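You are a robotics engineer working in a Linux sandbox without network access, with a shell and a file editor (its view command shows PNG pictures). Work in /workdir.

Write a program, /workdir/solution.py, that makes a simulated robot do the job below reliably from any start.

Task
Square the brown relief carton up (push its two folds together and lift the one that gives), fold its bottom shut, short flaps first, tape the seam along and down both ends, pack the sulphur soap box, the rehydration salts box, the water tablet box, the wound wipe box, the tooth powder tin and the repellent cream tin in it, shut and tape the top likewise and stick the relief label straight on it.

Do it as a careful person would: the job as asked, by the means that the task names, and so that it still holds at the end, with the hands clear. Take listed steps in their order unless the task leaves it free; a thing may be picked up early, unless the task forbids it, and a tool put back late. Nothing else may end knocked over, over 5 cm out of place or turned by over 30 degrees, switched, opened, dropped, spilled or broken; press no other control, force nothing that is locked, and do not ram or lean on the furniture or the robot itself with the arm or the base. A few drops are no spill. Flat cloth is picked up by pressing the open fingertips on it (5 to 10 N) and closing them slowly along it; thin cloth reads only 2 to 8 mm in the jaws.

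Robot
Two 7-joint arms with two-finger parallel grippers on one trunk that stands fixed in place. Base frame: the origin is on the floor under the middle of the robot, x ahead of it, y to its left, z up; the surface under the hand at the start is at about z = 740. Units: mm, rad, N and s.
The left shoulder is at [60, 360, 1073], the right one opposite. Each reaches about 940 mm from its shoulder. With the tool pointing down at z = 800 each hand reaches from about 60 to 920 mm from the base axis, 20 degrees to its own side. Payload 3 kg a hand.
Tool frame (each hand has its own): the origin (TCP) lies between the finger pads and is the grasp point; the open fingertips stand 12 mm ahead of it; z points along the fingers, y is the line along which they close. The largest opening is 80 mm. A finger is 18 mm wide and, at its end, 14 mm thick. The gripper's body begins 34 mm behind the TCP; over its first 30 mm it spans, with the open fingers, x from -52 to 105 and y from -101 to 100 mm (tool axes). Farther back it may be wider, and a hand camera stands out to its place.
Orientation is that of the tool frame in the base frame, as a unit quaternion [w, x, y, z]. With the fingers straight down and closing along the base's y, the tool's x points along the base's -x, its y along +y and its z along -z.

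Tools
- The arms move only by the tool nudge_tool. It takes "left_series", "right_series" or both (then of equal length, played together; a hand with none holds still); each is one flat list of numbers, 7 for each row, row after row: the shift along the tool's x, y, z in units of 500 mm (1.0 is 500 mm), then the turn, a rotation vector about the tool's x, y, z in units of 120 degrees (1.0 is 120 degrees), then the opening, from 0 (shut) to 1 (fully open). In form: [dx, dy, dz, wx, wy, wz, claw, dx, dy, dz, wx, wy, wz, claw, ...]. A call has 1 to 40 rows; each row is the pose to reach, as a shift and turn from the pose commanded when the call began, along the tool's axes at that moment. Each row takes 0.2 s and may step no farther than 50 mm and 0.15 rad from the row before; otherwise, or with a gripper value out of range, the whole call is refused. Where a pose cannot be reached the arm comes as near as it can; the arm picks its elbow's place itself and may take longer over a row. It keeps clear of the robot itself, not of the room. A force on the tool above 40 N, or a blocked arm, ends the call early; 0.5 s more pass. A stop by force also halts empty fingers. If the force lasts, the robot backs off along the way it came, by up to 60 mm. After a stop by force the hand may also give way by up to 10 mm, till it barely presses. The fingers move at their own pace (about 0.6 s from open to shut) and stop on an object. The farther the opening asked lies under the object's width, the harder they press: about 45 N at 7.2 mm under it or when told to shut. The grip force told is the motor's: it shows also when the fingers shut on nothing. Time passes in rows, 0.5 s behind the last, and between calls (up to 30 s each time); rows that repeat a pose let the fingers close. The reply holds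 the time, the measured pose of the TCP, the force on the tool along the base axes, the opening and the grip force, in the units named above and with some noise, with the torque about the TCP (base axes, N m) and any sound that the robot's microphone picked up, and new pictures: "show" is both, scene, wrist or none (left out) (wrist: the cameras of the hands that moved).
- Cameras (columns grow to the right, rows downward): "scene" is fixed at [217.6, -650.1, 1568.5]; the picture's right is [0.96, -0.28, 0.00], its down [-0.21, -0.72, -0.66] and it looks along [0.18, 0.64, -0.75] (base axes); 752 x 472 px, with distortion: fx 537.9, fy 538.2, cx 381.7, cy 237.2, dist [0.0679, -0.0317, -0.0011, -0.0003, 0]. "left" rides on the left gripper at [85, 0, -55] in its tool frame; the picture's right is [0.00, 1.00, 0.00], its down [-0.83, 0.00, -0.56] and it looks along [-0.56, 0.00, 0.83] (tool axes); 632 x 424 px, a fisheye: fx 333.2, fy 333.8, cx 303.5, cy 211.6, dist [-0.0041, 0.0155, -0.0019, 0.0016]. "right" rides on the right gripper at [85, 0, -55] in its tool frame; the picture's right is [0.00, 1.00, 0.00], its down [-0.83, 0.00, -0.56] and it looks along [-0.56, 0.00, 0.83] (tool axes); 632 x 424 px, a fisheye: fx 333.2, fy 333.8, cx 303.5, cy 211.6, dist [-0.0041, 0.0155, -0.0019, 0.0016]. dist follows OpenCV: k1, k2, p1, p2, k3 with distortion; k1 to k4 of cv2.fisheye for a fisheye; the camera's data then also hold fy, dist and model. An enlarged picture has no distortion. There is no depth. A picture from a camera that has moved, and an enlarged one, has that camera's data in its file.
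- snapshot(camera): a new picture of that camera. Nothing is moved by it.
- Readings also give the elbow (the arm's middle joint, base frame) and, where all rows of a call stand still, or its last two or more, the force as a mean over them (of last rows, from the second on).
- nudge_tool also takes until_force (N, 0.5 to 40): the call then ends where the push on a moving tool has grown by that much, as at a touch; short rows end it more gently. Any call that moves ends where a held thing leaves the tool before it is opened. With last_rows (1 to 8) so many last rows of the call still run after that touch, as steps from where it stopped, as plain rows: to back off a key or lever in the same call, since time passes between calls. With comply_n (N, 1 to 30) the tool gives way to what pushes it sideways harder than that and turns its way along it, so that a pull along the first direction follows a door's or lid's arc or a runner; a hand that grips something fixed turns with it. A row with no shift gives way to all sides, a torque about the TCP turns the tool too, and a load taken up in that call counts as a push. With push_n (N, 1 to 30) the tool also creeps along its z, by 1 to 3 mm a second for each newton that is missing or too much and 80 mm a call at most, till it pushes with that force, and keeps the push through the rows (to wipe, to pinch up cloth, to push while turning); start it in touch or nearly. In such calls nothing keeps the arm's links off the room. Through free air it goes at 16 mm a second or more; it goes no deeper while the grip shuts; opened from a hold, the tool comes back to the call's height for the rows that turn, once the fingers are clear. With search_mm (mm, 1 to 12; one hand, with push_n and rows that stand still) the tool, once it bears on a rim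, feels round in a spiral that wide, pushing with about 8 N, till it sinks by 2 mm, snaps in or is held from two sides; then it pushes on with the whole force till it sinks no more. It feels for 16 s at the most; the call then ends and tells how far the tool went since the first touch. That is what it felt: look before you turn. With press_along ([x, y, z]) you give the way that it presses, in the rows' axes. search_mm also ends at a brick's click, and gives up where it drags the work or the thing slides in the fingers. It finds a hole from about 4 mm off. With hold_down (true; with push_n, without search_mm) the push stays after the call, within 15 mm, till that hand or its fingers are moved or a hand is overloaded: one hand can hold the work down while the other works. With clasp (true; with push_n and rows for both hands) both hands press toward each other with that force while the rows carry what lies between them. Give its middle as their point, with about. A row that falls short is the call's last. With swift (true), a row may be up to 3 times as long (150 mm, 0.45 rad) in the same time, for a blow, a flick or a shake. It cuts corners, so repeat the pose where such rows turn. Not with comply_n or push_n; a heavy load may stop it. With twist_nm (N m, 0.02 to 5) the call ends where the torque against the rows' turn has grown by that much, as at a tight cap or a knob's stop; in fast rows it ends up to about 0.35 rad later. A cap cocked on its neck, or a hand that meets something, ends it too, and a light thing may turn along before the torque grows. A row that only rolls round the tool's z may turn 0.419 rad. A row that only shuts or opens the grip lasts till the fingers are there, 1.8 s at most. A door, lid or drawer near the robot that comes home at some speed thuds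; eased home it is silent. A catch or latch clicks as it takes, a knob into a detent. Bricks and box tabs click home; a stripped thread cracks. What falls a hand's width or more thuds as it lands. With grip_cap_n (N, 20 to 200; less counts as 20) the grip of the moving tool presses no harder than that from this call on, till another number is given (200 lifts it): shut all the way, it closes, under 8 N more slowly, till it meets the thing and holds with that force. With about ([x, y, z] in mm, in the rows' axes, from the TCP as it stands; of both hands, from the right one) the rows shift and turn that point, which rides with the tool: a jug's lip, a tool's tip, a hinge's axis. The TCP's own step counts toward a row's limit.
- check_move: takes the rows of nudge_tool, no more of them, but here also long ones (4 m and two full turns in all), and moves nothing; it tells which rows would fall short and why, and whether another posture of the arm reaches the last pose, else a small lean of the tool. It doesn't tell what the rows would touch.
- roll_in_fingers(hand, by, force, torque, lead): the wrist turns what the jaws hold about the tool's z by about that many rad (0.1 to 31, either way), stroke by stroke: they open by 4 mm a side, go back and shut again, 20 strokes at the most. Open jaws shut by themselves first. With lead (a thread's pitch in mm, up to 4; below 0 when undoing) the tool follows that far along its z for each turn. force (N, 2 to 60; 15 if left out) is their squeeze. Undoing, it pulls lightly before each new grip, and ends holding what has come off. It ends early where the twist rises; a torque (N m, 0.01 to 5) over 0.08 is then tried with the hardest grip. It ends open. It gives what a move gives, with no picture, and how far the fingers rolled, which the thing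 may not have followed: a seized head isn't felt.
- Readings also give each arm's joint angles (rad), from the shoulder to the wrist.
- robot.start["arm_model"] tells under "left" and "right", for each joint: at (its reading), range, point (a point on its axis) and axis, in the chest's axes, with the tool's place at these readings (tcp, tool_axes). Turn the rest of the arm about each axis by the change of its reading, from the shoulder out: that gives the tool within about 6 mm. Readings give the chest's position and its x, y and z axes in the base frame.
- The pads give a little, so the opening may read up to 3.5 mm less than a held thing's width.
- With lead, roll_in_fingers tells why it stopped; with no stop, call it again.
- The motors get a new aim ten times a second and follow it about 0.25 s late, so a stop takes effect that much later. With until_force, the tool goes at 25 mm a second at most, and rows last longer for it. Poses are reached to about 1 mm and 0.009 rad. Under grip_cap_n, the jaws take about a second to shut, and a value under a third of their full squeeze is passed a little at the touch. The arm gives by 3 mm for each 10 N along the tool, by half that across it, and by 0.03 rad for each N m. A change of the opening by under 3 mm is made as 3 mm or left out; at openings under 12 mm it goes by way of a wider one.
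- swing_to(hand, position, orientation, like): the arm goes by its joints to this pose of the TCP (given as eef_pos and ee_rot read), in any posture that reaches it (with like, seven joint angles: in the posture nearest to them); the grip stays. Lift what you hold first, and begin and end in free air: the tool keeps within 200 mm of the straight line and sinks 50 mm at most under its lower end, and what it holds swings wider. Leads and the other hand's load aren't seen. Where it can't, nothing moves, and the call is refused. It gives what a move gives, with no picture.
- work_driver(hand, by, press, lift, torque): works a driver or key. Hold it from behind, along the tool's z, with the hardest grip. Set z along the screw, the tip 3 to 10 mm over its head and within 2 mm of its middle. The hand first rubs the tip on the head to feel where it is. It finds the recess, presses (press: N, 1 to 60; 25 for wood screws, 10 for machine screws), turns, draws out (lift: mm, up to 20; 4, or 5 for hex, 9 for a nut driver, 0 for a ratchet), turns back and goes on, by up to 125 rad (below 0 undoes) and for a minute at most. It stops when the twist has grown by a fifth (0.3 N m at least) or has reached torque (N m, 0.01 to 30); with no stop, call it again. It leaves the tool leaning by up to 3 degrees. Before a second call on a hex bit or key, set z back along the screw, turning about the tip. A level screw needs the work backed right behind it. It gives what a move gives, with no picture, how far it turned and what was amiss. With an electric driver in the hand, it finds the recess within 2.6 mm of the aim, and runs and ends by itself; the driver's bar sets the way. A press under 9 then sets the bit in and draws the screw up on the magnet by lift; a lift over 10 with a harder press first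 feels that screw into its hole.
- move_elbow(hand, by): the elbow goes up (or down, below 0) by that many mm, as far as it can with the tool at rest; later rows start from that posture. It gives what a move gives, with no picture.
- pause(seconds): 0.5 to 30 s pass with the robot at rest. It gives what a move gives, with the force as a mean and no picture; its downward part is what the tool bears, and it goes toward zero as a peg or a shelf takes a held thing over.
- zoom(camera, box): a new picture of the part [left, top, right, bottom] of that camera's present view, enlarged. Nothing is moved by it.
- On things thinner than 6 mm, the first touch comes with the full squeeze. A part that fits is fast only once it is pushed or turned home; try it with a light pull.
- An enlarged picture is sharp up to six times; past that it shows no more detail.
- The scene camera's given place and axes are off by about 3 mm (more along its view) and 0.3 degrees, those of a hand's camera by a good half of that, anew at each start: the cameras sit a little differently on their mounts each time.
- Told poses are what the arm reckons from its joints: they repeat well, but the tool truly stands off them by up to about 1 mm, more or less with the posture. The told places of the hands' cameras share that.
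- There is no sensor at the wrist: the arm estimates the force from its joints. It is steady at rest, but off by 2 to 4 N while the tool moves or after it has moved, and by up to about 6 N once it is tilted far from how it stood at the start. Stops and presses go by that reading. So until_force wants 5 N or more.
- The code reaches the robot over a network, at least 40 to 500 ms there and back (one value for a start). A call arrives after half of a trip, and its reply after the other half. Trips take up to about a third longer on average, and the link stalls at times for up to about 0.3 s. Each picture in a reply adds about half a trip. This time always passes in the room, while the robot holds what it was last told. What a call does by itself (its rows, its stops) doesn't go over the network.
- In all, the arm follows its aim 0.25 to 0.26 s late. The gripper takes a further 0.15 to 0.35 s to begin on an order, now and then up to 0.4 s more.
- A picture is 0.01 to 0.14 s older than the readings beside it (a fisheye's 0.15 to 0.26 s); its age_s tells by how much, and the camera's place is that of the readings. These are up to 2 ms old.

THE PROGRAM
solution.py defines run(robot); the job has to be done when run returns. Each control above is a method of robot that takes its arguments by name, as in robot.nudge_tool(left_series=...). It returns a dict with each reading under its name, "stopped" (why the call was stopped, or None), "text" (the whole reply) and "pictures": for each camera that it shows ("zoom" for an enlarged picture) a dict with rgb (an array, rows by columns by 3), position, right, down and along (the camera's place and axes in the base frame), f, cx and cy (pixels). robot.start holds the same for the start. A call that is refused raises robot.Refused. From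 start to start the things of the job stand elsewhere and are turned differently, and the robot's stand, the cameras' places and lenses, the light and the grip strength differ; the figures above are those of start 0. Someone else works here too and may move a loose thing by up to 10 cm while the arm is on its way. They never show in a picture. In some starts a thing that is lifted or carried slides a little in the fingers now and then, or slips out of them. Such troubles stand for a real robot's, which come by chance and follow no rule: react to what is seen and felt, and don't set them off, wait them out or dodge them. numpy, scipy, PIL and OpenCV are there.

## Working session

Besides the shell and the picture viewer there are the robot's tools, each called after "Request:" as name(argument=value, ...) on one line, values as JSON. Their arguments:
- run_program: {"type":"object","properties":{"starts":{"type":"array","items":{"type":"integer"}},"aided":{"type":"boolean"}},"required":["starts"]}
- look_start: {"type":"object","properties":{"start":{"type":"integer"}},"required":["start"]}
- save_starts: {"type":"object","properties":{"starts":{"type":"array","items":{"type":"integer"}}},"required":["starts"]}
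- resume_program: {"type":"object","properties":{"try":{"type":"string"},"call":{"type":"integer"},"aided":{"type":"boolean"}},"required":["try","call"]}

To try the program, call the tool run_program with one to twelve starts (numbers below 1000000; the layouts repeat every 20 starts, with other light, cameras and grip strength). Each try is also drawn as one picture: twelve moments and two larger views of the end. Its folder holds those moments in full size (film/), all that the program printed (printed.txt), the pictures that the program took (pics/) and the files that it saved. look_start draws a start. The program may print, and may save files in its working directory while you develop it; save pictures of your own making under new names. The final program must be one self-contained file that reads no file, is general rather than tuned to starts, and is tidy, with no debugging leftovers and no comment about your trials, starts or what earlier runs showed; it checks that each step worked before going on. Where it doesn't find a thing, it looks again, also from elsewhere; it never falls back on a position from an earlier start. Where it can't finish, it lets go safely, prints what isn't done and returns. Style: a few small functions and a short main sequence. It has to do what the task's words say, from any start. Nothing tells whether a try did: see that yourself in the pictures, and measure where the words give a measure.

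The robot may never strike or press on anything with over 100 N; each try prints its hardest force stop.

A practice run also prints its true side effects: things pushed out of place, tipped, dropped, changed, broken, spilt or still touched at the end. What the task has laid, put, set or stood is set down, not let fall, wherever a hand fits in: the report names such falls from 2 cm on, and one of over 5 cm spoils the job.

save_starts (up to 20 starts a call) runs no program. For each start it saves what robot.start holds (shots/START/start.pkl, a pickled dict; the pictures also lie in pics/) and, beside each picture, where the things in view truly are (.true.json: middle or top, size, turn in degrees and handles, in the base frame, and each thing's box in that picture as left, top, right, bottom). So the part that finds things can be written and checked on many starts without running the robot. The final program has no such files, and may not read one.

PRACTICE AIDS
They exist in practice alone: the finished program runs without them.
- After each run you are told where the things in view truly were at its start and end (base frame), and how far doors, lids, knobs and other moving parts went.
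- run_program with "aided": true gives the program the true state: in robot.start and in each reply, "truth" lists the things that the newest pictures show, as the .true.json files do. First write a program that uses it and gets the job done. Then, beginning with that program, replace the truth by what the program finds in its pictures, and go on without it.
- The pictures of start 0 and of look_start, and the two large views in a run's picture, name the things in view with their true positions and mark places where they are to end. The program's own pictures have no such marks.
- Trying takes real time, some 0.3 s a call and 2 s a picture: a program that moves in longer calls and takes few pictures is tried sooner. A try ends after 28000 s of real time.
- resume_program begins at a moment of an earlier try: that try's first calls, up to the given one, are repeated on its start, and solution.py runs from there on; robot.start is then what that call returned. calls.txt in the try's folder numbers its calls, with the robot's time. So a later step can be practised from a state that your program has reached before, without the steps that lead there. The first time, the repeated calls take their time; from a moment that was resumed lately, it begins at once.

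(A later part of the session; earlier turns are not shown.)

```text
truly, at the end (base frame, mm): brown relief carton middle [402.0, -163.0, 787.0], turned 33.0 degrees; sulphur soap box middle [290.0, 134.0, 754.0], turned 53.0 degrees; brown relief carton inside top [455.0, -244.0, 748.0], turned 33.0 degrees; rehydration salts box middle [424.0, 316.0, 756.0], turned 82.0 degrees; water tablet box middle [286.0, 251.0, 752.0], turned -121.0 degrees; wound wipe box middle [397.0, 193.0, 755.0], turned 33.0 degrees; tooth powder tin middle [543.0, 265.0, 757.0], turned -21.0 degrees; repellent cream tin middle [629.0, 251.0, 754.0], turned -128.0 degrees; relief label middle [516.0, 116.0, 815.0], turned -90.0 degrees; brown relief carton back top flap middle [528.0, -361.0, 858.0], turned to -59.3 degrees (shut 90.0, open 0.0); brown relief carton left top flap middle [360.0, -306.0, 877.0], turned to -0.0 degrees (shut 90.0, open 0.0); red tape gun middle [422.0, -726.0, 769.0], turned 0.0 degrees; brown relief carton back wall middle [505.0, -326.0, 787.0], turned to 89.2 degrees (shut 90.0, open 0.0); brown relief carton left wall middle [360.0, -306.0, 787.0], turned to 90.8 degrees (shut 90.0, open 0.0); brown relief carton right top flap middle [547.0, -183.0, 877.0], turned to -0.0 degrees (shut 90.0, open 0.0); brown relief carton back bottom flap middle [479.0, -286.0, 742.0], turned to 90.0 degrees (shut 90.0, open 0.0)
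truly, parts that move: brown relief carton left top flap turns from 90 (shut) to 0 (open) degrees: 0 at the start, 0 to 0 on the way, -0 at the end; brown relief carton front top flap turns from 90 (shut) to 0 (open) degrees: 0 at the start, -99 to 1.3 on the way, -59.2 at the end; brown relief carton left wall turns from 90 (shut) to 0 (open) degrees: 2 at the start, 2 to 135 on the way, 90.8 at the end; brown relief carton back top flap turns from 90 (shut) to 0 (open) degrees: 0 at the start, -99.2 to 0.9 on the way, -59.3 at the end; brown relief carton left bottom flap turns from 90 (shut) to 0 (open) degrees: 0 at the start, 0 to 146.8 on the way, 89.9 at the end; brown relief carton back wall turns from 90 (shut) to 0 (open) degrees: 178 at the start, 45 to 178 on the way, 89.2 at the end; brown relief carton back bottom flap turns from 90 (shut) to 0 (open) degrees: 0 at the start, 0 to 90.3 on the way, 90 at the end; brown relief carton right wall turns from 90 (shut) to 0 (open) degrees: 2 at the start, 2 to 91.3 on the way, 90.8 at the end
Trying again: the tape does not lie as it should
Trying again: the rehydration salts box could not be picked up
Trying again: the rehydration salts box could not be picked up
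Trying again: the rehydration salts box could not be picked up
Trying again: the rehydration salts box could not be picked up
Trying again: the rehydration salts box could not be picked up
Trying again: the rehydration salts box could not be picked up
Trying again: the rehydration salts box could not be picked up
Stopped: the rehydration salts box could not be picked up. Not done: pack the goods, fold the top, tape the top, put the tape gun back, turn the carton for labelling, stick the label on.

start 1004: the program ran to its end; ended at 1069 s after 454 calls; force stops 0; side effects: none; picture: runs/165_start1004/film.png
truly, at the start (base frame, mm): brown relief carton middle [419.0, -103.0, 742.0], turned -78.0 degrees; sulphur soap box middle [507.0, 180.0, 754.0], turned 135.0 degrees; brown relief carton inside top [380.0, -111.0, 838.0], turned -78.0 degrees; rehydration salts box middle [381.0, 215.0, 756.0], turned 175.0 degrees; water tablet box middle [541.0, 299.0, 752.0], turned 54.0 degrees; wound wipe box middle [458.0, 77.0, 755.0], turned 129.0 degrees; tooth powder tin middle [673.0, 247.0, 757.0], turned -121.0 degrees; repellent cream tin middle [759.0, 245.0, 754.0], turned -87.0 degrees; relief label middle [639.0, 122.0, 815.0], turned -83.0 degrees; label feeder middle [667.0, 125.0, 777.0], turned -83.0 degrees; brown relief carton back top flap middle [549.0, -270.0, 752.0], turned to 0.0 degrees (shut 90.0, open 0.0); brown relief carton right top flap middle [548.0, -286.0, 745.0], turned to -0.0 degrees (shut 90.0, open 0.0); brown relief carton back wall middle [457.0, -289.0, 752.0], turned to 178.0 degrees (shut 90.0, open 0.0); brown relief carton right wall middle [460.0, -304.0, 745.0], turned to 2.0 degrees (shut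 90.0, open 0.0); brown relief carton front top flap middle [511.0, -84.0, 742.0], turned to 0.0 degrees (shut 90.0, open 0.0); brown relief carton left top flap middle [504.0, -70.0, 749.0], turned to 0.0 degrees (shut 90.0, open 0.0)
truly, at the end (base frame, mm): brown relief carton middle [520.0, -122.0, 787.0], turned -22.0 degrees; relief label middle [506.0, -170.0, 835.0], turned -112.0 degrees; brown relief carton back top flap middle [465.0, -257.0, 833.0], turned to 90.0 degrees (shut 90.0, open 0.0); brown relief carton left top flap middle [425.0, -188.0, 829.0], turned to 89.9 degrees (shut 90.0, open 0.0); brown relief carton front top flap middle [502.0, -166.0, 833.0], turned to 90.2 degrees (shut 90.0, open 0.0); brown relief carton right top flap middle [543.0, -235.0, 829.0], turned to 89.9 degrees (shut 90.0, open 0.0)
truly, parts that move: brown relief carton back top flap turns from 90 (shut) to 0 (open) degrees: 0 at the start, -100 to 90.3 on the way, 90 at the end; brown relief carton right top flap turns from 90 (shut) to 0 (open) degrees: -0 at the start, -0 to 99.6 on the way, 89.9 at the end; brown relief carton back wall turns from 90 (shut) to 0 (open) degrees: 178 at the start, 45 to 178 on the way, 90 at the end; brown relief carton right wall turns from 90 (shut) to 0 (open) degrees: 2 at the start, 2 to 135 on the way, 90 at the end; brown relief carton front top flap turns from 90 (shut) to 0 (open) degrees: 0 at the start, -99.2 to 90.7 on the way, 90.2 at the end; brown relief carton left top flap turns from 90 (shut) to 0 (open) degrees: 0 at the start, 0 to 101.7 on the way, 89.9 at the end; brown relief carton back bottom flap turns from 90 (shut) to 0 (open) degrees: 0 at the start, 0 to 90.3 on the way, 90 at the end; brown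 relief carton right bottom flap turns from 90 (shut) to 0 (open) degrees: -0 at the start, -0 to 145.8 on the way, 89.8 at the end

start 1005: the program ran to its end; ended at 1011 s after 410 calls; force stops 0; side effects: none; picture: runs/165_start1005/film.png
truly, at the start (base frame, mm): brown relief carton middle [608.0, -55.0, 742.0], turned -125.0 degrees; sulphur soap box middle [442.0, 136.0, 754.0], turned -124.0 degrees; brown relief carton inside top [575.0, -32.0, 838.0], turned -125.0 degrees; rehydration salts box middle [575.0, 217.0, 756.0], turned 3.0 degrees; water tablet box middle [455.0, 317.0, 752.0], turned -93.0 degrees; wound wipe box middle [585.0, 325.0, 755.0], turned 127.0 degrees; tooth powder tin middle [568.0, 133.0, 757.0], turned -81.0 degrees; repellent cream tin middle [714.0, 349.0, 754.0], turned 38.0 degrees; relief label middle [682.0, 171.0, 815.0], turned -87.0 degrees; brown relief carton left bottom flap middle [542.0, 9.0, 749.0], turned to 0.0 degrees (shut 90.0, open 0.0); brown relief carton front bottom flap middle [530.0, -2.0, 742.0], turned to 0.0 degrees (shut 90.0, open 0.0); brown relief carton back bottom flap middle [423.0, -158.0, 752.0], turned to 0.0 degrees (shut 90.0, open 0.0); brown relief carton left wall middle [616.0, -42.0, 749.0], turned to 2.0 degrees (shut 90.0, open 0.0); brown relief carton right bottom flap middle [417.0, -172.0, 745.0], turned to -0.0 degrees (shut 90.0, open 0.0); brown relief carton back wall middle [500.0, -211.0, 752.0], turned to 178.0 degrees (shut 90.0, open 0.0); brown relief carton right wall middle [491.0, -224.0, 745.0], turned to 2.0 degrees (shut 90.0, open 0.0)
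truly, at the end (base frame, mm): brown relief carton middle [538.0, -91.0, 787.0], turned -23.0 degrees; relief label middle [529.0, -144.0, 835.0], turned -114.0 degrees; brown relief carton left top flap middle [442.0, -155.0, 829.0], turned to 89.9 degrees (shut 90.0, open 0.0); brown relief carton back top flap middle [482.0, -225.0, 833.0], turned to 89.9 degrees (shut 90.0, open 0.0); brown relief carton front top flap middle [519.0, -135.0, 833.0], turned to 90.1 degrees (shut 90.0, open 0.0); brown relief carton right top flap middle [559.0, -206.0, 829.0], turned to 89.9 degrees (shut 90.0, open 0.0)
truly, parts that move: brown relief carton left bottom flap turns from 90 (shut) to 0 (open) degrees: 0 at the start, 0 to 146.6 on the way, 89.8 at the end; brown relief carton front bottom flap turns from 90 (shut) to 0 (open) degrees: 0 at the start, -0.2 to 90.3 on the way, 90 at the end; brown relief carton back bottom flap turns from 90 (shut) to 0 (open) degrees: 0 at the start, 0 to 90.3 on the way, 90 at the end; brown relief carton left wall turns from 90 (shut) to 0 (open) degrees: 2 at the start, 2 to 133.7 on the way, 89.3 at the end; brown relief carton right bottom flap turns from 90 (shut) to 0 (open) degrees: -0 at the start, -0 to 146 on the way, 89.8 at the end; brown relief carton back wall turns from 90 (shut) to 0 (open) degrees: 178 at the start, 46.3 to 178 on the way, 90.7 at the end; brown relief carton right wall turns from 90 (shut) to 0 (open) degrees: 2 at the start, 2 to 133.7 on the way, 89.3 at the end; brown relief carton right top flap turns from 90 (shut) to 0 (open) degrees: -0 at the start, -0 to 98.8 on the way, 89.9 at the end

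start 1006: the program ran to its end; ended at 1158 s after 419 calls; force stops 0; side effects: none; picture: runs/165_start1006/film.png
truly, at the start (base frame, mm): brown relief carton middle [471.0, -220.0, 742.0], turned -70.0 degrees; sulphur soap box middle [389.0, 59.0, 754.0], turned 168.0 degrees; brown relief carton inside top [434.0, -234.0, 838.0], turned -70.0 degrees; rehydration salts box middle [509.0, 73.0, 756.0], turned 154.0 degrees; water tablet box middle [388.0, 179.0, 752.0], turned -61.0 degrees; wound wipe box middle [517.0, -34.0, 755.0], turned 74.0 degrees; tooth powder tin middle [718.0, 177.0, 757.0], turned 107.0 degrees; repellent cream tin middle [639.0, 122.0, 754.0], turned -61.0 degrees; relief label middle [639.0, 7.0, 815.0], turned -103.0 degrees; label feeder middle [666.0, 1.0, 777.0], turned -103.0 degrees; brown relief carton left top flap middle [551.0, -176.0, 749.0], turned to 0.0 degrees (shut 90.0, open 0.0); brown relief carton left wall middle [466.0, -206.0, 749.0], turned to 2.0 degrees (shut 90.0, open 0.0); brown relief carton front top flap middle [559.0, -189.0, 742.0], turned to 0.0 degrees (shut 90.0, open 0.0); brown relief carton back wall middle [535.0, -399.0, 752.0], turned to 178.0 degrees (shut 90.0, open 0.0); brown relief carton back top flap middle [624.0, -367.0, 752.0], turned to 0.0 degrees (shut 90.0, open 0.0); brown relief carton left bottom flap middle [381.0, -237.0, 749.0], turned to 0.0 degrees (shut 90.0, open 0.0)
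truly, at the end (base frame, mm): brown relief carton middle [505.0, -181.0, 787.0], turned -23.0 degrees; relief label middle [485.0, -227.0, 835.0], turned -114.0 degrees; brown relief carton back top flap middle [446.0, -313.0, 833.0], turned to 89.9 degrees (shut 90.0, open 0.0); brown relief carton left top flap middle [407.0, -245.0, 829.0], turned to 89.9 degrees (shut 90.0, open 0.0); brown relief carton front top flap middle [486.0, -225.0, 833.0], turned to 90.1 degrees (shut 90.0, open 0.0); brown relief carton right top flap middle [525.0, -293.0, 829.0], turned to 89.9 degrees (shut 90.0, open 0.0)
truly, parts that move: brown relief carton left top flap turns from 90 (shut) to 0 (open) degrees: 0 at the start, 0 to 102.5 on the way, 89.9 at the end; brown relief carton left wall turns from 90 (shut) to 0 (open) degrees: 2 at the start, 2 to 135 on the way, 90.8 at the end; brown relief carton front top flap turns from 90 (shut) to 0 (open) degrees: 0 at the start, -98.9 to 90.7 on the way, 90.1 at the end; brown relief carton back wall turns from 90 (shut) to 0 (open) degrees: 178 at the start, 45 to 178 on the way, 89.2 at the end; brown relief carton back top flap turns from 90 (shut) to 0 (open) degrees: 0 at the start, -98.9 to 90.3 on the way, 89.9 at the end; brown relief carton left bottom flap turns from 90 (shut) to 0 (open) degrees: 0 at the start, 0 to 146.4 on the way, 89.8 at the end; brown relief carton back bottom flap turns from 90 (shut) to 0 (open) degrees: 0 at the start, 0 to 90.3 on the way, 90 at the end; brown relief carton front bottom flap turns from 90 (shut) to 0 (open) degrees: 0 at the start, -0.3 to 90.3 on the way, 90 at the end

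start 1007: the program ran to its end; ended at 1014 s after 405 calls; force stops 0; side effects: none; picture: runs/165_start1007/film.png
truly, at the start (base frame, mm): brown relief carton middle [403.0, -85.0, 742.0], turned -90.0 degrees; sulphur soap box middle [428.0, 329.0, 754.0], turned 153.0 degrees; brown relief carton inside top [363.0, -85.0, 838.0], turned -90.0 degrees; rehydration salts box middle [383.0, 220.0, 756.0], turned -88.0 degrees; water tablet box middle [270.0, 140.0, 752.0], turned -107.0 degrees; wound wipe box middle [401.0, 85.0, 755.0], turned -57.0 degrees; tooth powder tin middle [337.0, 305.0, 757.0], turned 45.0 degrees; repellent cream tin middle [646.0, 223.0, 754.0], turned 97.0 degrees; relief label middle [516.0, 116.0, 815.0], turned -90.0 degrees; carton leaflet middle [757.0, -180.0, 873.0], turned -90.0 degrees; brown relief carton back top flap middle [497.0, -275.0, 752.0], turned to 0.0 degrees (shut 90.0, open 0.0); brown relief carton right top flap middle [493.0, -290.0, 745.0], turned to -0.0 degrees (shut 90.0, open 0.0); label feeder middle [544.0, 116.0, 777.0], turned -90.0 degrees; brown relief carton front top flap middle [497.0, -85.0, 742.0], turned to 0.0 degrees (shut 90.0, open 0.0); brown relief carton left top flap middle [493.0, -70.0, 749.0], turned to 0.0 degrees (shut 90.0, open 0.0); brown relief carton back wall middle [403.0, -275.0, 752.0], turned to 178.0 degrees (shut 90.0, open 0.0)
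truly, at the end (base frame, mm): brown relief carton middle [525.0, -157.0, 787.0], turned -23.0 degrees; relief label middle [511.0, -204.0, 835.0], turned -113.0 degrees; brown relief carton back top flap middle [468.0, -291.0, 833.0], turned to 89.9 degrees (shut 90.0, open 0.0); brown relief carton left top flap middle [428.0, -222.0, 829.0], turned to 89.9 degrees (shut 90.0, open 0.0); brown relief carton front top flap middle [506.0, -201.0, 833.0], turned to 90.2 degrees (shut 90.0, open 0.0); brown relief carton right top flap middle [546.0, -271.0, 829.0], turned to 89.9 degrees (shut 90.0, open 0.0)
truly, parts that move: brown relief carton back top flap turns from 90 (shut) to 0 (open) degrees: 0 at the start, -99.2 to 90.2 on the way, 89.9 at the end; brown relief carton right top flap turns from 90 (shut) to 0 (open) degrees: -0 at the start, -0 to 104.8 on the way, 89.9 at the end; brown relief carton front top flap turns from 90 (shut) to 0 (open) degrees: 0 at the start, -99.4 to 90.9 on the way, 90.2 at the end; brown relief carton left top flap turns from 90 (shut) to 0 (open) degrees: 0 at the start, 0 to 104.1 on the way, 89.9 at the end; brown relief carton back wall turns from 90 (shut) to 0 (open) degrees: 178 at the start, 45.9 to 178 on the way, 89.8 at the end; brown relief carton right wall turns from 90 (shut) to 0 (open) degrees: 2 at the start, 2 to 134.1 on the way, 90.2 at the end; brown relief carton left wall turns from 90 (shut) to 0 (open) degrees: 2 at the start, 2 to 134.1 on the way, 90.2 at the end; brown relief carton back bottom flap turns from 90 (shut) to 0 (open) degrees: 0 at the start, 0 to 90.3 on the way, 90 at the end

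start 1008: the program ran to its end; ended at 1435 s after 602 calls; force stops 0; side effects: none; picture: runs/165_start1008/film.png
truly, at the start (base frame, mm): brown relief carton middle [403.0, -235.0, 742.0], turned -90.0 degrees; sulphur soap box middle [279.0, -74.0, 754.0], turned 87.0 degrees; brown relief carton inside top [363.0, -235.0, 838.0], turned -90.0 degrees; rehydration salts box middle [400.0, 62.0, 756.0], turned -102.0 degrees; water tablet box middle [271.0, 114.0, 752.0], turned 140.0 degrees; wound wipe box middle [604.0, 161.0, 755.0], turned -171.0 degrees; tooth powder tin middle [418.0, 173.0, 757.0], turned -168.0 degrees; repellent cream tin middle [504.0, 170.0, 754.0], turned 111.0 degrees; relief label middle [516.0, -34.0, 815.0], turned -90.0 degrees; label feeder middle [544.0, -34.0, 777.0], turned -90.0 degrees; carton leaflet middle [757.0, -330.0, 873.0], turned -90.0 degrees; brown relief carton back top flap middle [497.0, -425.0, 752.0], turned to 0.0 degrees (shut 90.0, open 0.0); brown relief carton left top flap middle [493.0, -220.0, 749.0], turned to 0.0 degrees (shut 90.0, open 0.0); brown relief carton front top flap middle [497.0, -235.0, 742.0], turned to 0.0 degrees (shut 90.0, open 0.0); brown relief carton right top flap middle [493.0, -440.0, 745.0], turned to -0.0 degrees (shut 90.0, open 0.0); brown relief carton back wall middle [403.0, -425.0, 752.0], turned to 178.0 degrees (shut 90.0, open 0.0)
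truly, at the end (base frame, mm): brown relief carton middle [493.0, -208.0, 787.0], turned -24.0 degrees; relief label middle [476.0, -256.0, 835.0], turned -114.0 degrees; brown relief carton left top flap middle [395.0, -269.0, 829.0], turned to 89.9 degrees (shut 90.0, open 0.0); brown relief carton back top flap middle [433.0, -340.0, 833.0], turned to 89.9 degrees (shut 90.0, open 0.0); brown relief carton front top flap middle [473.0, -251.0, 833.0], turned to 90.1 degrees (shut 90.0, open 0.0); brown relief carton right top flap middle [511.0, -322.0, 829.0], turned to 89.9 degrees (shut 90.0, open 0.0)
truly, parts that move: brown relief carton back top flap turns from 90 (shut) to 0 (open) degrees: 0 at the start, -99.8 to 90.3 on the way, 89.9 at the end; brown relief carton left top flap turns from 90 (shut) to 0 (open) degrees: 0 at the start, 0 to 100.9 on the way, 89.9 at the end; brown relief carton front top flap turns from 90 (shut) to 0 (open) degrees: 0 at the start, -99.4 to 90.8 on the way, 90.1 at the end; brown relief carton right top flap turns from 90 (shut) to 0 (open) degrees: -0 at the start, -0 to 101.5 on the way, 89.9 at the end; brown relief carton back wall turns from 90 (shut) to 0 (open) degrees: 178 at the start, 45 to 178 on the way, 90.2 at the end; brown relief carton right wall turns from 90 (shut) to 0 (open) degrees: 2 at the start, 2 to 135 on the way, 89.8 at the end; brown relief carton back bottom flap turns from 90 (shut) to 0 (open) degrees: 0 at the start, 0 to 90.3 on the way, 90 at the end; brown relief carton right bottom flap turns from 90 (shut) to 0 (open) degrees: -0 at the start, -0 to 143.8 on the way, 89.8 at the end
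Trying again: the tape does not lie as it should
Trying again: the tape does not lie as it should
Trying again: the tape does not lie as it should

start 1009: the program ran to its end; ended at 1067 s after 433 calls; force stops 0; side effects: none; picture: runs/165_start1009/film.png
truly, at the start (base frame, mm): brown relief carton middle [503.0, -135.0, 742.0], turned -90.0 degrees; sulphur soap box middle [462.0, 265.0, 754.0], turned 143.0 degrees; brown relief carton inside top [463.0, -135.0, 838.0], turned -90.0 degrees; rehydration salts box middle [531.0, 170.0, 756.0], turned 7.0 degrees; water tablet box middle [424.0, 130.0, 752.0], turned -120.0 degrees; wound wipe box middle [452.0, 12.0, 755.0], turned 3.0 degrees; tooth powder tin middle [566.0, 250.0, 757.0], turned 28.0 degrees; repellent cream tin middle [664.0, 230.0, 754.0], turned -23.0 degrees; relief label middle [616.0, 66.0, 815.0], turned -90.0 degrees; label feeder middle [644.0, 66.0, 777.0], turned -90.0 degrees; brown relief carton left top flap middle [593.0, -120.0, 749.0], turned to 0.0 degrees (shut 90.0, open 0.0); brown relief carton front top flap middle [597.0, -135.0, 742.0], turned to 0.0 degrees (shut 90.0, open 0.0); brown relief carton back top flap middle [597.0, -325.0, 752.0], turned to 0.0 degrees (shut 90.0, open 0.0); brown relief carton left wall middle [503.0, -120.0, 749.0], turned to 2.0 degrees (shut 90.0, open 0.0); brown relief carton back wall middle [503.0, -325.0, 752.0], turned to 178.0 degrees (shut 90.0, open 0.0); brown relief carton right top flap middle [593.0, -340.0, 745.0], turned to -0.0 degrees (shut 90.0, open 0.0)
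truly, at the end (base frame, mm): brown relief carton middle [497.0, -155.0, 787.0], turned -23.0 degrees; relief label middle [482.0, -203.0, 835.0], turned -113.0 degrees; brown relief carton back top flap middle [436.0, -287.0, 833.0], turned to 89.9 degrees (shut 90.0, open 0.0); brown relief carton left top flap middle [398.0, -219.0, 829.0], turned to 89.9 degrees (shut 90.0, open 0.0); brown relief carton front top flap middle [478.0, -199.0, 833.0], turned to 90.2 degrees (shut 90.0, open 0.0); brown relief carton right top flap middle [516.0, -267.0, 829.0], turned to 89.9 degrees (shut 90.0, open 0.0)
truly, parts that move: brown relief carton left top flap turns from 90 (shut) to 0 (open) degrees: 0 at the start, 0 to 101.3 on the way, 89.9 at the end; brown relief carton front top flap turns from 90 (shut) to 0 (open) degrees: 0 at the start, -98.6 to 90.6 on the way, 90.2 at the end; brown relief carton back top flap turns from 90 (shut) to 0 (open) degrees: 0 at the start, -98.9 to 90.3 on the way, 89.9 at the end; brown relief carton left wall turns from 90 (shut) to 0 (open) degrees: 2 at the start, 2 to 135 on the way, 91.2 at the end; brown relief carton back wall turns from 90 (shut) to 0 (open) degrees: 178 at the start, 45 to 178 on the way, 88.8 at the end; brown relief carton right top flap turns from 90 (shut) to 0 (open) degrees: -0 at the start, -0 to 100.8 on the way, 89.9 at the end; brown relief carton back bottom flap turns from 90 (shut) to 0 (open) degrees: 0 at the start, 0 to 90.3 on the way, 90 at the end; brown relief carton right bottom flap turns from 90 (shut) to 0 (open) degrees: -0 at the start, -0 to 145.9 on the way, 89.8 at the end

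start 1010: the program ran to its end; ended at 1093 s after 459 calls; force stops 0; side effects: none; picture: runs/165_start1010/film.png
truly, at the start (base frame, mm): brown relief carton middle [463.0, -234.0, 742.0], turned -61.0 degrees; sulphur soap box middle [334.0, -41.0, 754.0], turned 179.0 degrees; brown relief carton inside top [428.0, -253.0, 838.0], turned -61.0 degrees; rehydration salts box middle [566.0, 240.0, 756.0], turned 114.0 degrees; water tablet box middle [351.0, 184.0, 752.0], turned 132.0 degrees; wound wipe box middle [458.0, 172.0, 755.0], turned -92.0 degrees; tooth powder tin middle [400.0, 43.0, 757.0], turned -89.0 degrees; repellent cream tin middle [672.0, 155.0, 754.0], turned 103.0 degrees; relief label middle [586.0, 12.0, 815.0], turned -82.0 degrees; label feeder middle [613.0, 16.0, 777.0], turned -82.0 degrees; brown relief carton back wall middle [555.0, -399.0, 752.0], turned to 178.0 degrees (shut 90.0, open 0.0); brown relief carton back top flap middle [637.0, -354.0, 752.0], turned to 0.0 degrees (shut 90.0, open 0.0); brown relief carton back bottom flap middle [473.0, -445.0, 752.0], turned to 0.0 degrees (shut 90.0, open 0.0); brown relief carton left wall middle [455.0, -220.0, 749.0], turned to 2.0 degrees (shut 90.0, open 0.0); brown relief carton front top flap middle [545.0, -188.0, 742.0], turned to 0.0 degrees (shut 90.0, open 0.0); brown relief carton left top flap middle [534.0, -177.0, 749.0], turned to 0.0 degrees (shut 90.0, open 0.0)
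truly, at the end (base frame, mm): brown relief carton middle [503.0, -167.0, 787.0], turned -23.0 degrees; relief label middle [484.0, -214.0, 835.0], turned -114.0 degrees; brown relief carton back top flap middle [442.0, -299.0, 833.0], turned to 89.9 degrees (shut 90.0, open 0.0); brown relief carton left top flap middle [404.0, -231.0, 829.0], turned to 89.9 degrees (shut 90.0, open 0.0); brown relief carton front top flap middle [484.0, -211.0, 833.0], turned to 90.2 degrees (shut 90.0, open 0.0); brown relief carton right top flap middle [522.0, -280.0, 829.0], turned to 89.9 degrees (shut 90.0, open 0.0)
truly, parts that move: brown relief carton back wall turns from 90 (shut) to 0 (open) degrees: 178 at the start, 45 to 178 on the way, 88.9 at the end; brown relief carton back top flap turns from 90 (shut) to 0 (open) degrees: 0 at the start, -98.8 to 90.2 on the way, 89.9 at the end; brown relief carton back bottom flap turns from 90 (shut) to 0 (open) degrees: 0 at the start, 0 to 90.2 on the way, 90 at the end; brown relief carton left wall turns from 90 (shut) to 0 (open) degrees: 2 at the start, 2 to 135 on the way, 91.1 at the end; brown relief carton front top flap turns from 90 (shut) to 0 (open) degrees: 0 at the start, -99.4 to 90.6 on the way, 90.2 at the end; brown relief carton left top flap turns from 90 (shut) to 0 (open) degrees: 0 at the start, 0 to 102 on the way, 89.9 at the end; brown relief carton left bottom flap turns from 90 (shut) to 0 (open) degrees: 0 at the start, 0 to 146.8 on the way, 89.8 at the end; brown relief carton front bottom flap turns from 90 (shut) to 0 (open) degrees: 0 at the start, 0 to 90.3 on the way, 90 at the end
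Trying again: the tape does not lie as it should

start 1011: the program ran to its end; ended at 1060 s after 445 calls; force stops 0; side effects: none; picture: runs/165_start1011/film.png
truly, at the start (base frame, mm): brown relief carton middle [376.0, -173.0, 742.0], turned -92.0 degrees; sulphur soap box middle [291.0, 48.0, 754.0], turned -173.0 degrees; brown relief carton inside top [336.0, -172.0, 838.0], turned -92.0 degrees; rehydration salts box middle [373.0, 207.0, 756.0], turned 99.0 degrees; water tablet box middle [249.0, 248.0, 752.0], turned 87.0 degrees; wound wipe box middle [373.0, 17.0, 755.0], turned 89.0 degrees; tooth powder tin middle [618.0, 247.0, 757.0], turned 124.0 degrees; repellent cream tin middle [496.0, 250.0, 754.0], turned 163.0 degrees; relief label middle [516.0, 66.0, 815.0], turned -90.0 degrees; brown relief carton left top flap middle [466.0, -160.0, 749.0], turned to 0.0 degrees (shut 90.0, open 0.0); brown relief carton front top flap middle [470.0, -176.0, 742.0], turned to 0.0 degrees (shut 90.0, open 0.0); carton leaflet middle [757.0, -230.0, 873.0], turned -90.0 degrees; brown relief carton back top flap middle [465.0, -365.0, 752.0], turned to 0.0 degrees (shut 90.0, open 0.0); brown relief carton right top flap middle [460.0, -380.0, 745.0], turned to -0.0 degrees (shut 90.0, open 0.0); brown relief carton left wall middle [376.0, -158.0, 749.0], turned to 2.0 degrees (shut 90.0, open 0.0); brown relief carton back wall middle [371.0, -363.0, 752.0], turned to 178.0 degrees (shut 90.0, open 0.0)
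truly, at the end (base frame, mm): brown relief carton middle [498.0, -171.0, 787.0], turned -22.0 degrees; relief label middle [488.0, -222.0, 835.0], turned -113.0 degrees; brown relief carton left top flap middle [401.0, -237.0, 829.0], turned to 89.9 degrees (shut 90.0, open 0.0); brown relief carton back top flap middle [441.0, -305.0, 833.0], turned to 90.0 degrees (shut 90.0, open 0.0); brown relief carton front top flap middle [480.0, -216.0, 833.0], turned to 90.2 degrees (shut 90.0, open 0.0); brown relief carton right top flap middle [519.0, -284.0, 829.0], turned to 89.9 degrees (shut 90.0, open 0.0)
truly, parts that move: brown relief carton left top flap turns from 90 (shut) to 0 (open) degrees: 0 at the start, 0 to 102.4 on the way, 89.9 at the end; brown relief carton front top flap turns from 90 (shut) to 0 (open) degrees: 0 at the start, -99.5 to 90.7 on the way, 90.2 at the end; brown relief carton back top flap turns from 90 (shut) to 0 (open) degrees: 0 at the start, -99.2 to 90.3 on the way, 90 at the end; brown relief carton right top flap turns from 90 (shut) to 0 (open) degrees: -0 at the start, -0 to 100.4 on the way, 89.9 at the end; brown relief carton left wall turns from 90 (shut) to 0 (open) degrees: 2 at the start, 2 to 135 on the way, 90.6 at the end; brown relief carton back wall turns from 90 (shut) to 0 (open) degrees: 178 at the start, 45 to 178 on the way, 89.4 at the end; brown relief carton right wall turns from 90 (shut) to 0 (open) degrees: 2 at the start, 2 to 135 on the way, 90.6 at the end; brown relief carton back bottom flap turns from 90 (shut) to 0 (open) degrees: 0 at the start, 0 to 90.3 on the way, 90 at the end
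```

```bash
cd /workdir && cp solution.py final_165.py && cat p/f_pack.py && ls runs/165_start1003 && wc -l runs/165_start1003/calls.txt && ls runs/165_start1003/pics | wc -l
```

```text
# ---------------------------------------------------------------- packing

DEPTH = 14.0                    # how far the fingertips reach down a thing's sides
COLUMN = Place(*SHOULDER["left"], 0), (200, 200, 400)


def rest(arms, hand):
    arms.travel(hand, (vec(450, 540 * SIDE[hand], 1100), down(0), 80), ANY)


def hand_for(place):
    return "left" if reach("left", place.o) > 330 else "right"


def grasps(size, plain):
    """Ways to hold a thing, in its own frame. A plain one is upright, central and across its width."""
    is_round = size[0] == size[1]
    for turn in range(0, 360, 15 if is_round else 180 if plain else 90):
        along, across = size[:2] if turn % 180 == 0 else size[1::-1]
        shifts = (0,) if plain or is_round else (0, -along / 4, along / 4)
        leans = [(0, 0)] if plain else product((0, -12, 12, -25, 25), (0, -14, 14))
        for shift, (pitch, roll) in product(shifts, leans):
            if across < 73:
                yield (vec(shift * cos(turn), shift * sin(turn), size[2] - DEPTH + abs(roll) / 7),
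                       rot(Z, turn) @ rot(Y, pitch) @ rot(X, roll) @ down(0), min(80, across + 20))


def ease(hand, pose, blocks):
    """The room round a hand, less a little for a twisted wrist and for leaning."""
    points, turn = hand_points(pose), abs(twist(hand, pose))
    free = min(room(points, blocks + [COLUMN]), room(wrist_points(hand, pose), blocks),
               4 * (points[:, 2].min() - TABLE), 16)
    wrist = pose[0] - 250 * pose[1][:, 2]
    cramped = turn > 150 or not 325 < reach(hand, wrist) < 790 or min(reach(h, wrist) for h in SIDE) < 190
    return free - 99 * cramped - turn / 60 - 8 * abs(pose[1][2, 1]) - abs(pose[1][2, 0])


def best_grasp(place, size, blocks, plain, failed=()):
    """The ease of the best grasp, and that grasp; poses like those that have failed come last."""
    def worth(pose):
        return ease(hand_for(place), pose, blocks) - 8 * sum(gap(pose, other) < 30 for other in failed)

    return max(((worth(place.tips(*grasp)), grasp) for grasp in grasps(size, plain)), key=lambda option: option[0])


def choose_grasp(place, size, blocks, failed):
    """A plain grasp where there is room for one, else the roomiest; and whether it is plain."""
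    (free, plain), (most, other) = (best_grasp(place, size, blocks, plain, failed) for plain in (True, False))
    return (plain, True) if free > min(4, most - 2) else (other, False)


def take_over(arms, hand):
    """Sends the other hand out of the way."""
    for other, _ in HANDS:
        if other != hand and abs(arms.aim[other][0][1]) < 520:
            rest(arms, other)
    return hand


def relocate(arms, bench, name, *places):
    """Looks all round for one of the goods that is not where it was."""
    for place in (*places, bench.goods[name][0], bench.spot, bench.label.moved(-60, 200)):
        pics = list(survey(arms, take_over(arms, hand_for(place)), place))
        found = find_stray(pics, lambda p: bench.holds(p) & near(place, 330)(p) & (p[..., 1] > bench.spot.o[1] - 230),
                           *GOODS[name])
        if found:
            bench.goods[name] = found
            return
    raise Trouble(f"the {name} is nowhere to be seen")


def grab(arms, bench, name, obstacles):
    """Looks for one of the goods and grips it; gives the hand, the grasp and whether that is plain."""
    blocks = bench.blocks(name) + obstacles
    for _ in range(6):
        was, size = bench.goods[name]
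        hand = take_over(arms, hand_for(was))
        grasp, plain = choose_grasp(was, size, blocks, bench.failed)
        arms.travel(hand, lifted(was.tips(*grasp), 90))
        found = find_good(arms.look(hand), near(was, 60), GOODS[name][0], size, was.z)
        if not found or not near(was, 20)(found[0].o):
            relocate(arms, bench, name)
            continue
        turn = 0 if size[0] == size[1] else wrap(found[0].yaw - was.yaw, 180)
        place = Place(*found[0].o[:2], was.yaw + turn, was.z)
        bench.goods[name], pose = (place, size), place.tips(*grasp)
        if room(hand_points(pose), blocks) < min(3, room(hand_points(was.tips(*grasp)), blocks) - 1):
            continue
        bench.failed.append(pose)
        arms.go(**{hand: [lifted(pose, 90), lifted(pose, DEPTH + 12)]})
        if not arms.go(**{hand: pose}, step=5, until_force=10) and arms.grip(hand, 20) > size[1] - 6:
            bench.failed.clear()
            return hand, grasp, plain
        arms.open(hand, pose[2])
    raise Trouble(f"the {name} could not be picked up")


def put_down(arms, hand, pose, above):
    """Carries the held thing over a pose, lowers it till it touches and lets go."""
    arms.travel(hand, lifted((*pose[:2], 0), above))
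    arms.go(**{hand: lifted((*pose[:2], 0), -4)}, step=3, until_force=6)
    arms.open(hand, pose[2])
    arms.go(**{hand: arms.raised(hand, 240)}, slack=80)


def free_place(bench, name, hand, grasp, blocks):
    """A place nearby where a thing can be set down as it is held and then gripped plainly."""
    def worth(to):
        free = min(ease(hand, to.tips(*grasp), blocks), room(good_shape(size)(to)[0], blocks + [COLUMN]),
                   best_grasp(to, size, blocks, True)[0])
        return min(free, 12) - np.linalg.norm(to.o - place.o) / 100

    place, size = bench.goods[name]
    spots = [Place(bench.front + dx, y, yaw) for dx in range(55, 380, 30)
             for y in np.arange(bench.left - 55, bench.label.o[1] - 60, -30) for yaw in range(0, 360, 45)]
    spots = [to for to in spots if 340 < reach(hand, to.o) < 740 and room(to.o[None], blocks) > 40]
    check(spots, f"there is no room for the {name}")
    return max(spots, key=worth)


def set_aside(arms, bench, name, hand, grasp, obstacles):
    """Puts the held thing down where the hand has room."""
    to = free_place(bench, name, hand, grasp, bench.blocks(name) + obstacles)
    put_down(arms, hand, to.tips(*grasp), 25)
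    bench.goods[name] = to, bench.goods[name][1]


def recover(arms, bench, name, hand):
    """After a slip, finds where the thing has come to rest."""
    below = Place(*arms.aim[hand][0][:2], 0)
    arms.open(hand, 80)
    relocate(arms, bench, name, below)


def in_the_way(bench, name):
    place, size = bench.goods[name]
    return (near(bench.spot, 200)(place.o) or room(place.o[None], bench.taken()) < 0
            or best_grasp(place, size, open_carton(bench.spot), True)[0] < 6)


def make_room(arms, bench):
    """Moves the goods that lie too near to where the carton is going to stand."""
    for name in [*GOODS] * 3:
        if in_the_way(bench, name):
            hand, grasp, _ = grab(arms, bench, name, [])
            try:
                set_aside(arms, bench, name, hand, grasp, bench.taken())
            except Slipped:
                recover(arms, bench, name, hand)


def rests_on(corner, size, packed):
    """The height above the bench at which a thing and the fingers come to rest in the carton."""
    points = block(corner, np.linspace(-0.5, 0.5, 5) * size[0], np.linspace(-0.5, 0.5, 5) * (size[1] + 30), (0,))
    return max([FLOOR] + [place.z + h for place, (l, w, h) in packed if room(points, [(place, (l, w, 999))]) < 0])


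def stow(arms, bench, name, hand):
    """Sets the held thing down where it will lie lowest, in one of the three corners that the arm has room for."""
    box, size = bench.box, bench.goods[name][1]
    _, width, height = size
    z, row, column = min((rests_on(box.moved(45 * row, 45 * column), size, bench.packed), row, column)
                         for row, column in ((-1, SIDE[hand]), (1, -1), (1, 1)))
    lean = np.interp(z + height, (32, 36, 38, 40, 64), (16, 15, 10, 8, 3))
    at = vec(row * 45, column * (45 - (height - DEPTH) * sin(lean)), FLOOR + height - DEPTH + width / 2 * sin(lean))
    R = rot(X, column * lean) @ down(0 if row > 0 else -180)
    put_down(arms, hand, box.tips(at, R, width + 10), z - FLOOR + 30)
    corner = box.moved(45 * row, 45 * column)
    bench.goods[name] = Place(*corner.o[:2], box.yaw, z), size
    if not find_good(arms.look(hand), near(corner, 50), GOODS[name][0], size, z):
        relocate(arms, bench, name)


def next_good(bench, obstacles):
    """The boxes come before the tins, and among them the one with the most room."""
    return max([name for name in bench.goods if "box" in name] or bench.goods,
               key=lambda name: best_grasp(*bench.goods[name], bench.blocks(name) + obstacles, True)[0])


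def pack(arms, bench):
    for _ in range(24):
        if not bench.goods:
            return find_box(arms, bench, SPLAYED)
        obstacles = open_carton(bench.box)
        name = next_good(bench, obstacles)
        hand, grasp, plain = grab(arms, bench, name, obstacles)
        try:
            if plain:
                stow(arms, bench, name, hand)
            else:
                set_aside(arms, bench, name, hand, grasp, obstacles)
        except Slipped:
            recover(arms, bench, name, hand)
            find_box(arms, bench, SPLAYED)
        if room(bench.goods[name][0].o[None], [(bench.box, (2 * LONG, 2 * WIDE, RIM))]) < 0:
            bench.packed.append(bench.goods.pop(name))
    raise Trouble("the goods could not all be packed")
calls.txt
film
film.png
pics
printed.txt
solution.py
1116 runs/165_start1003/calls.txt
522
```

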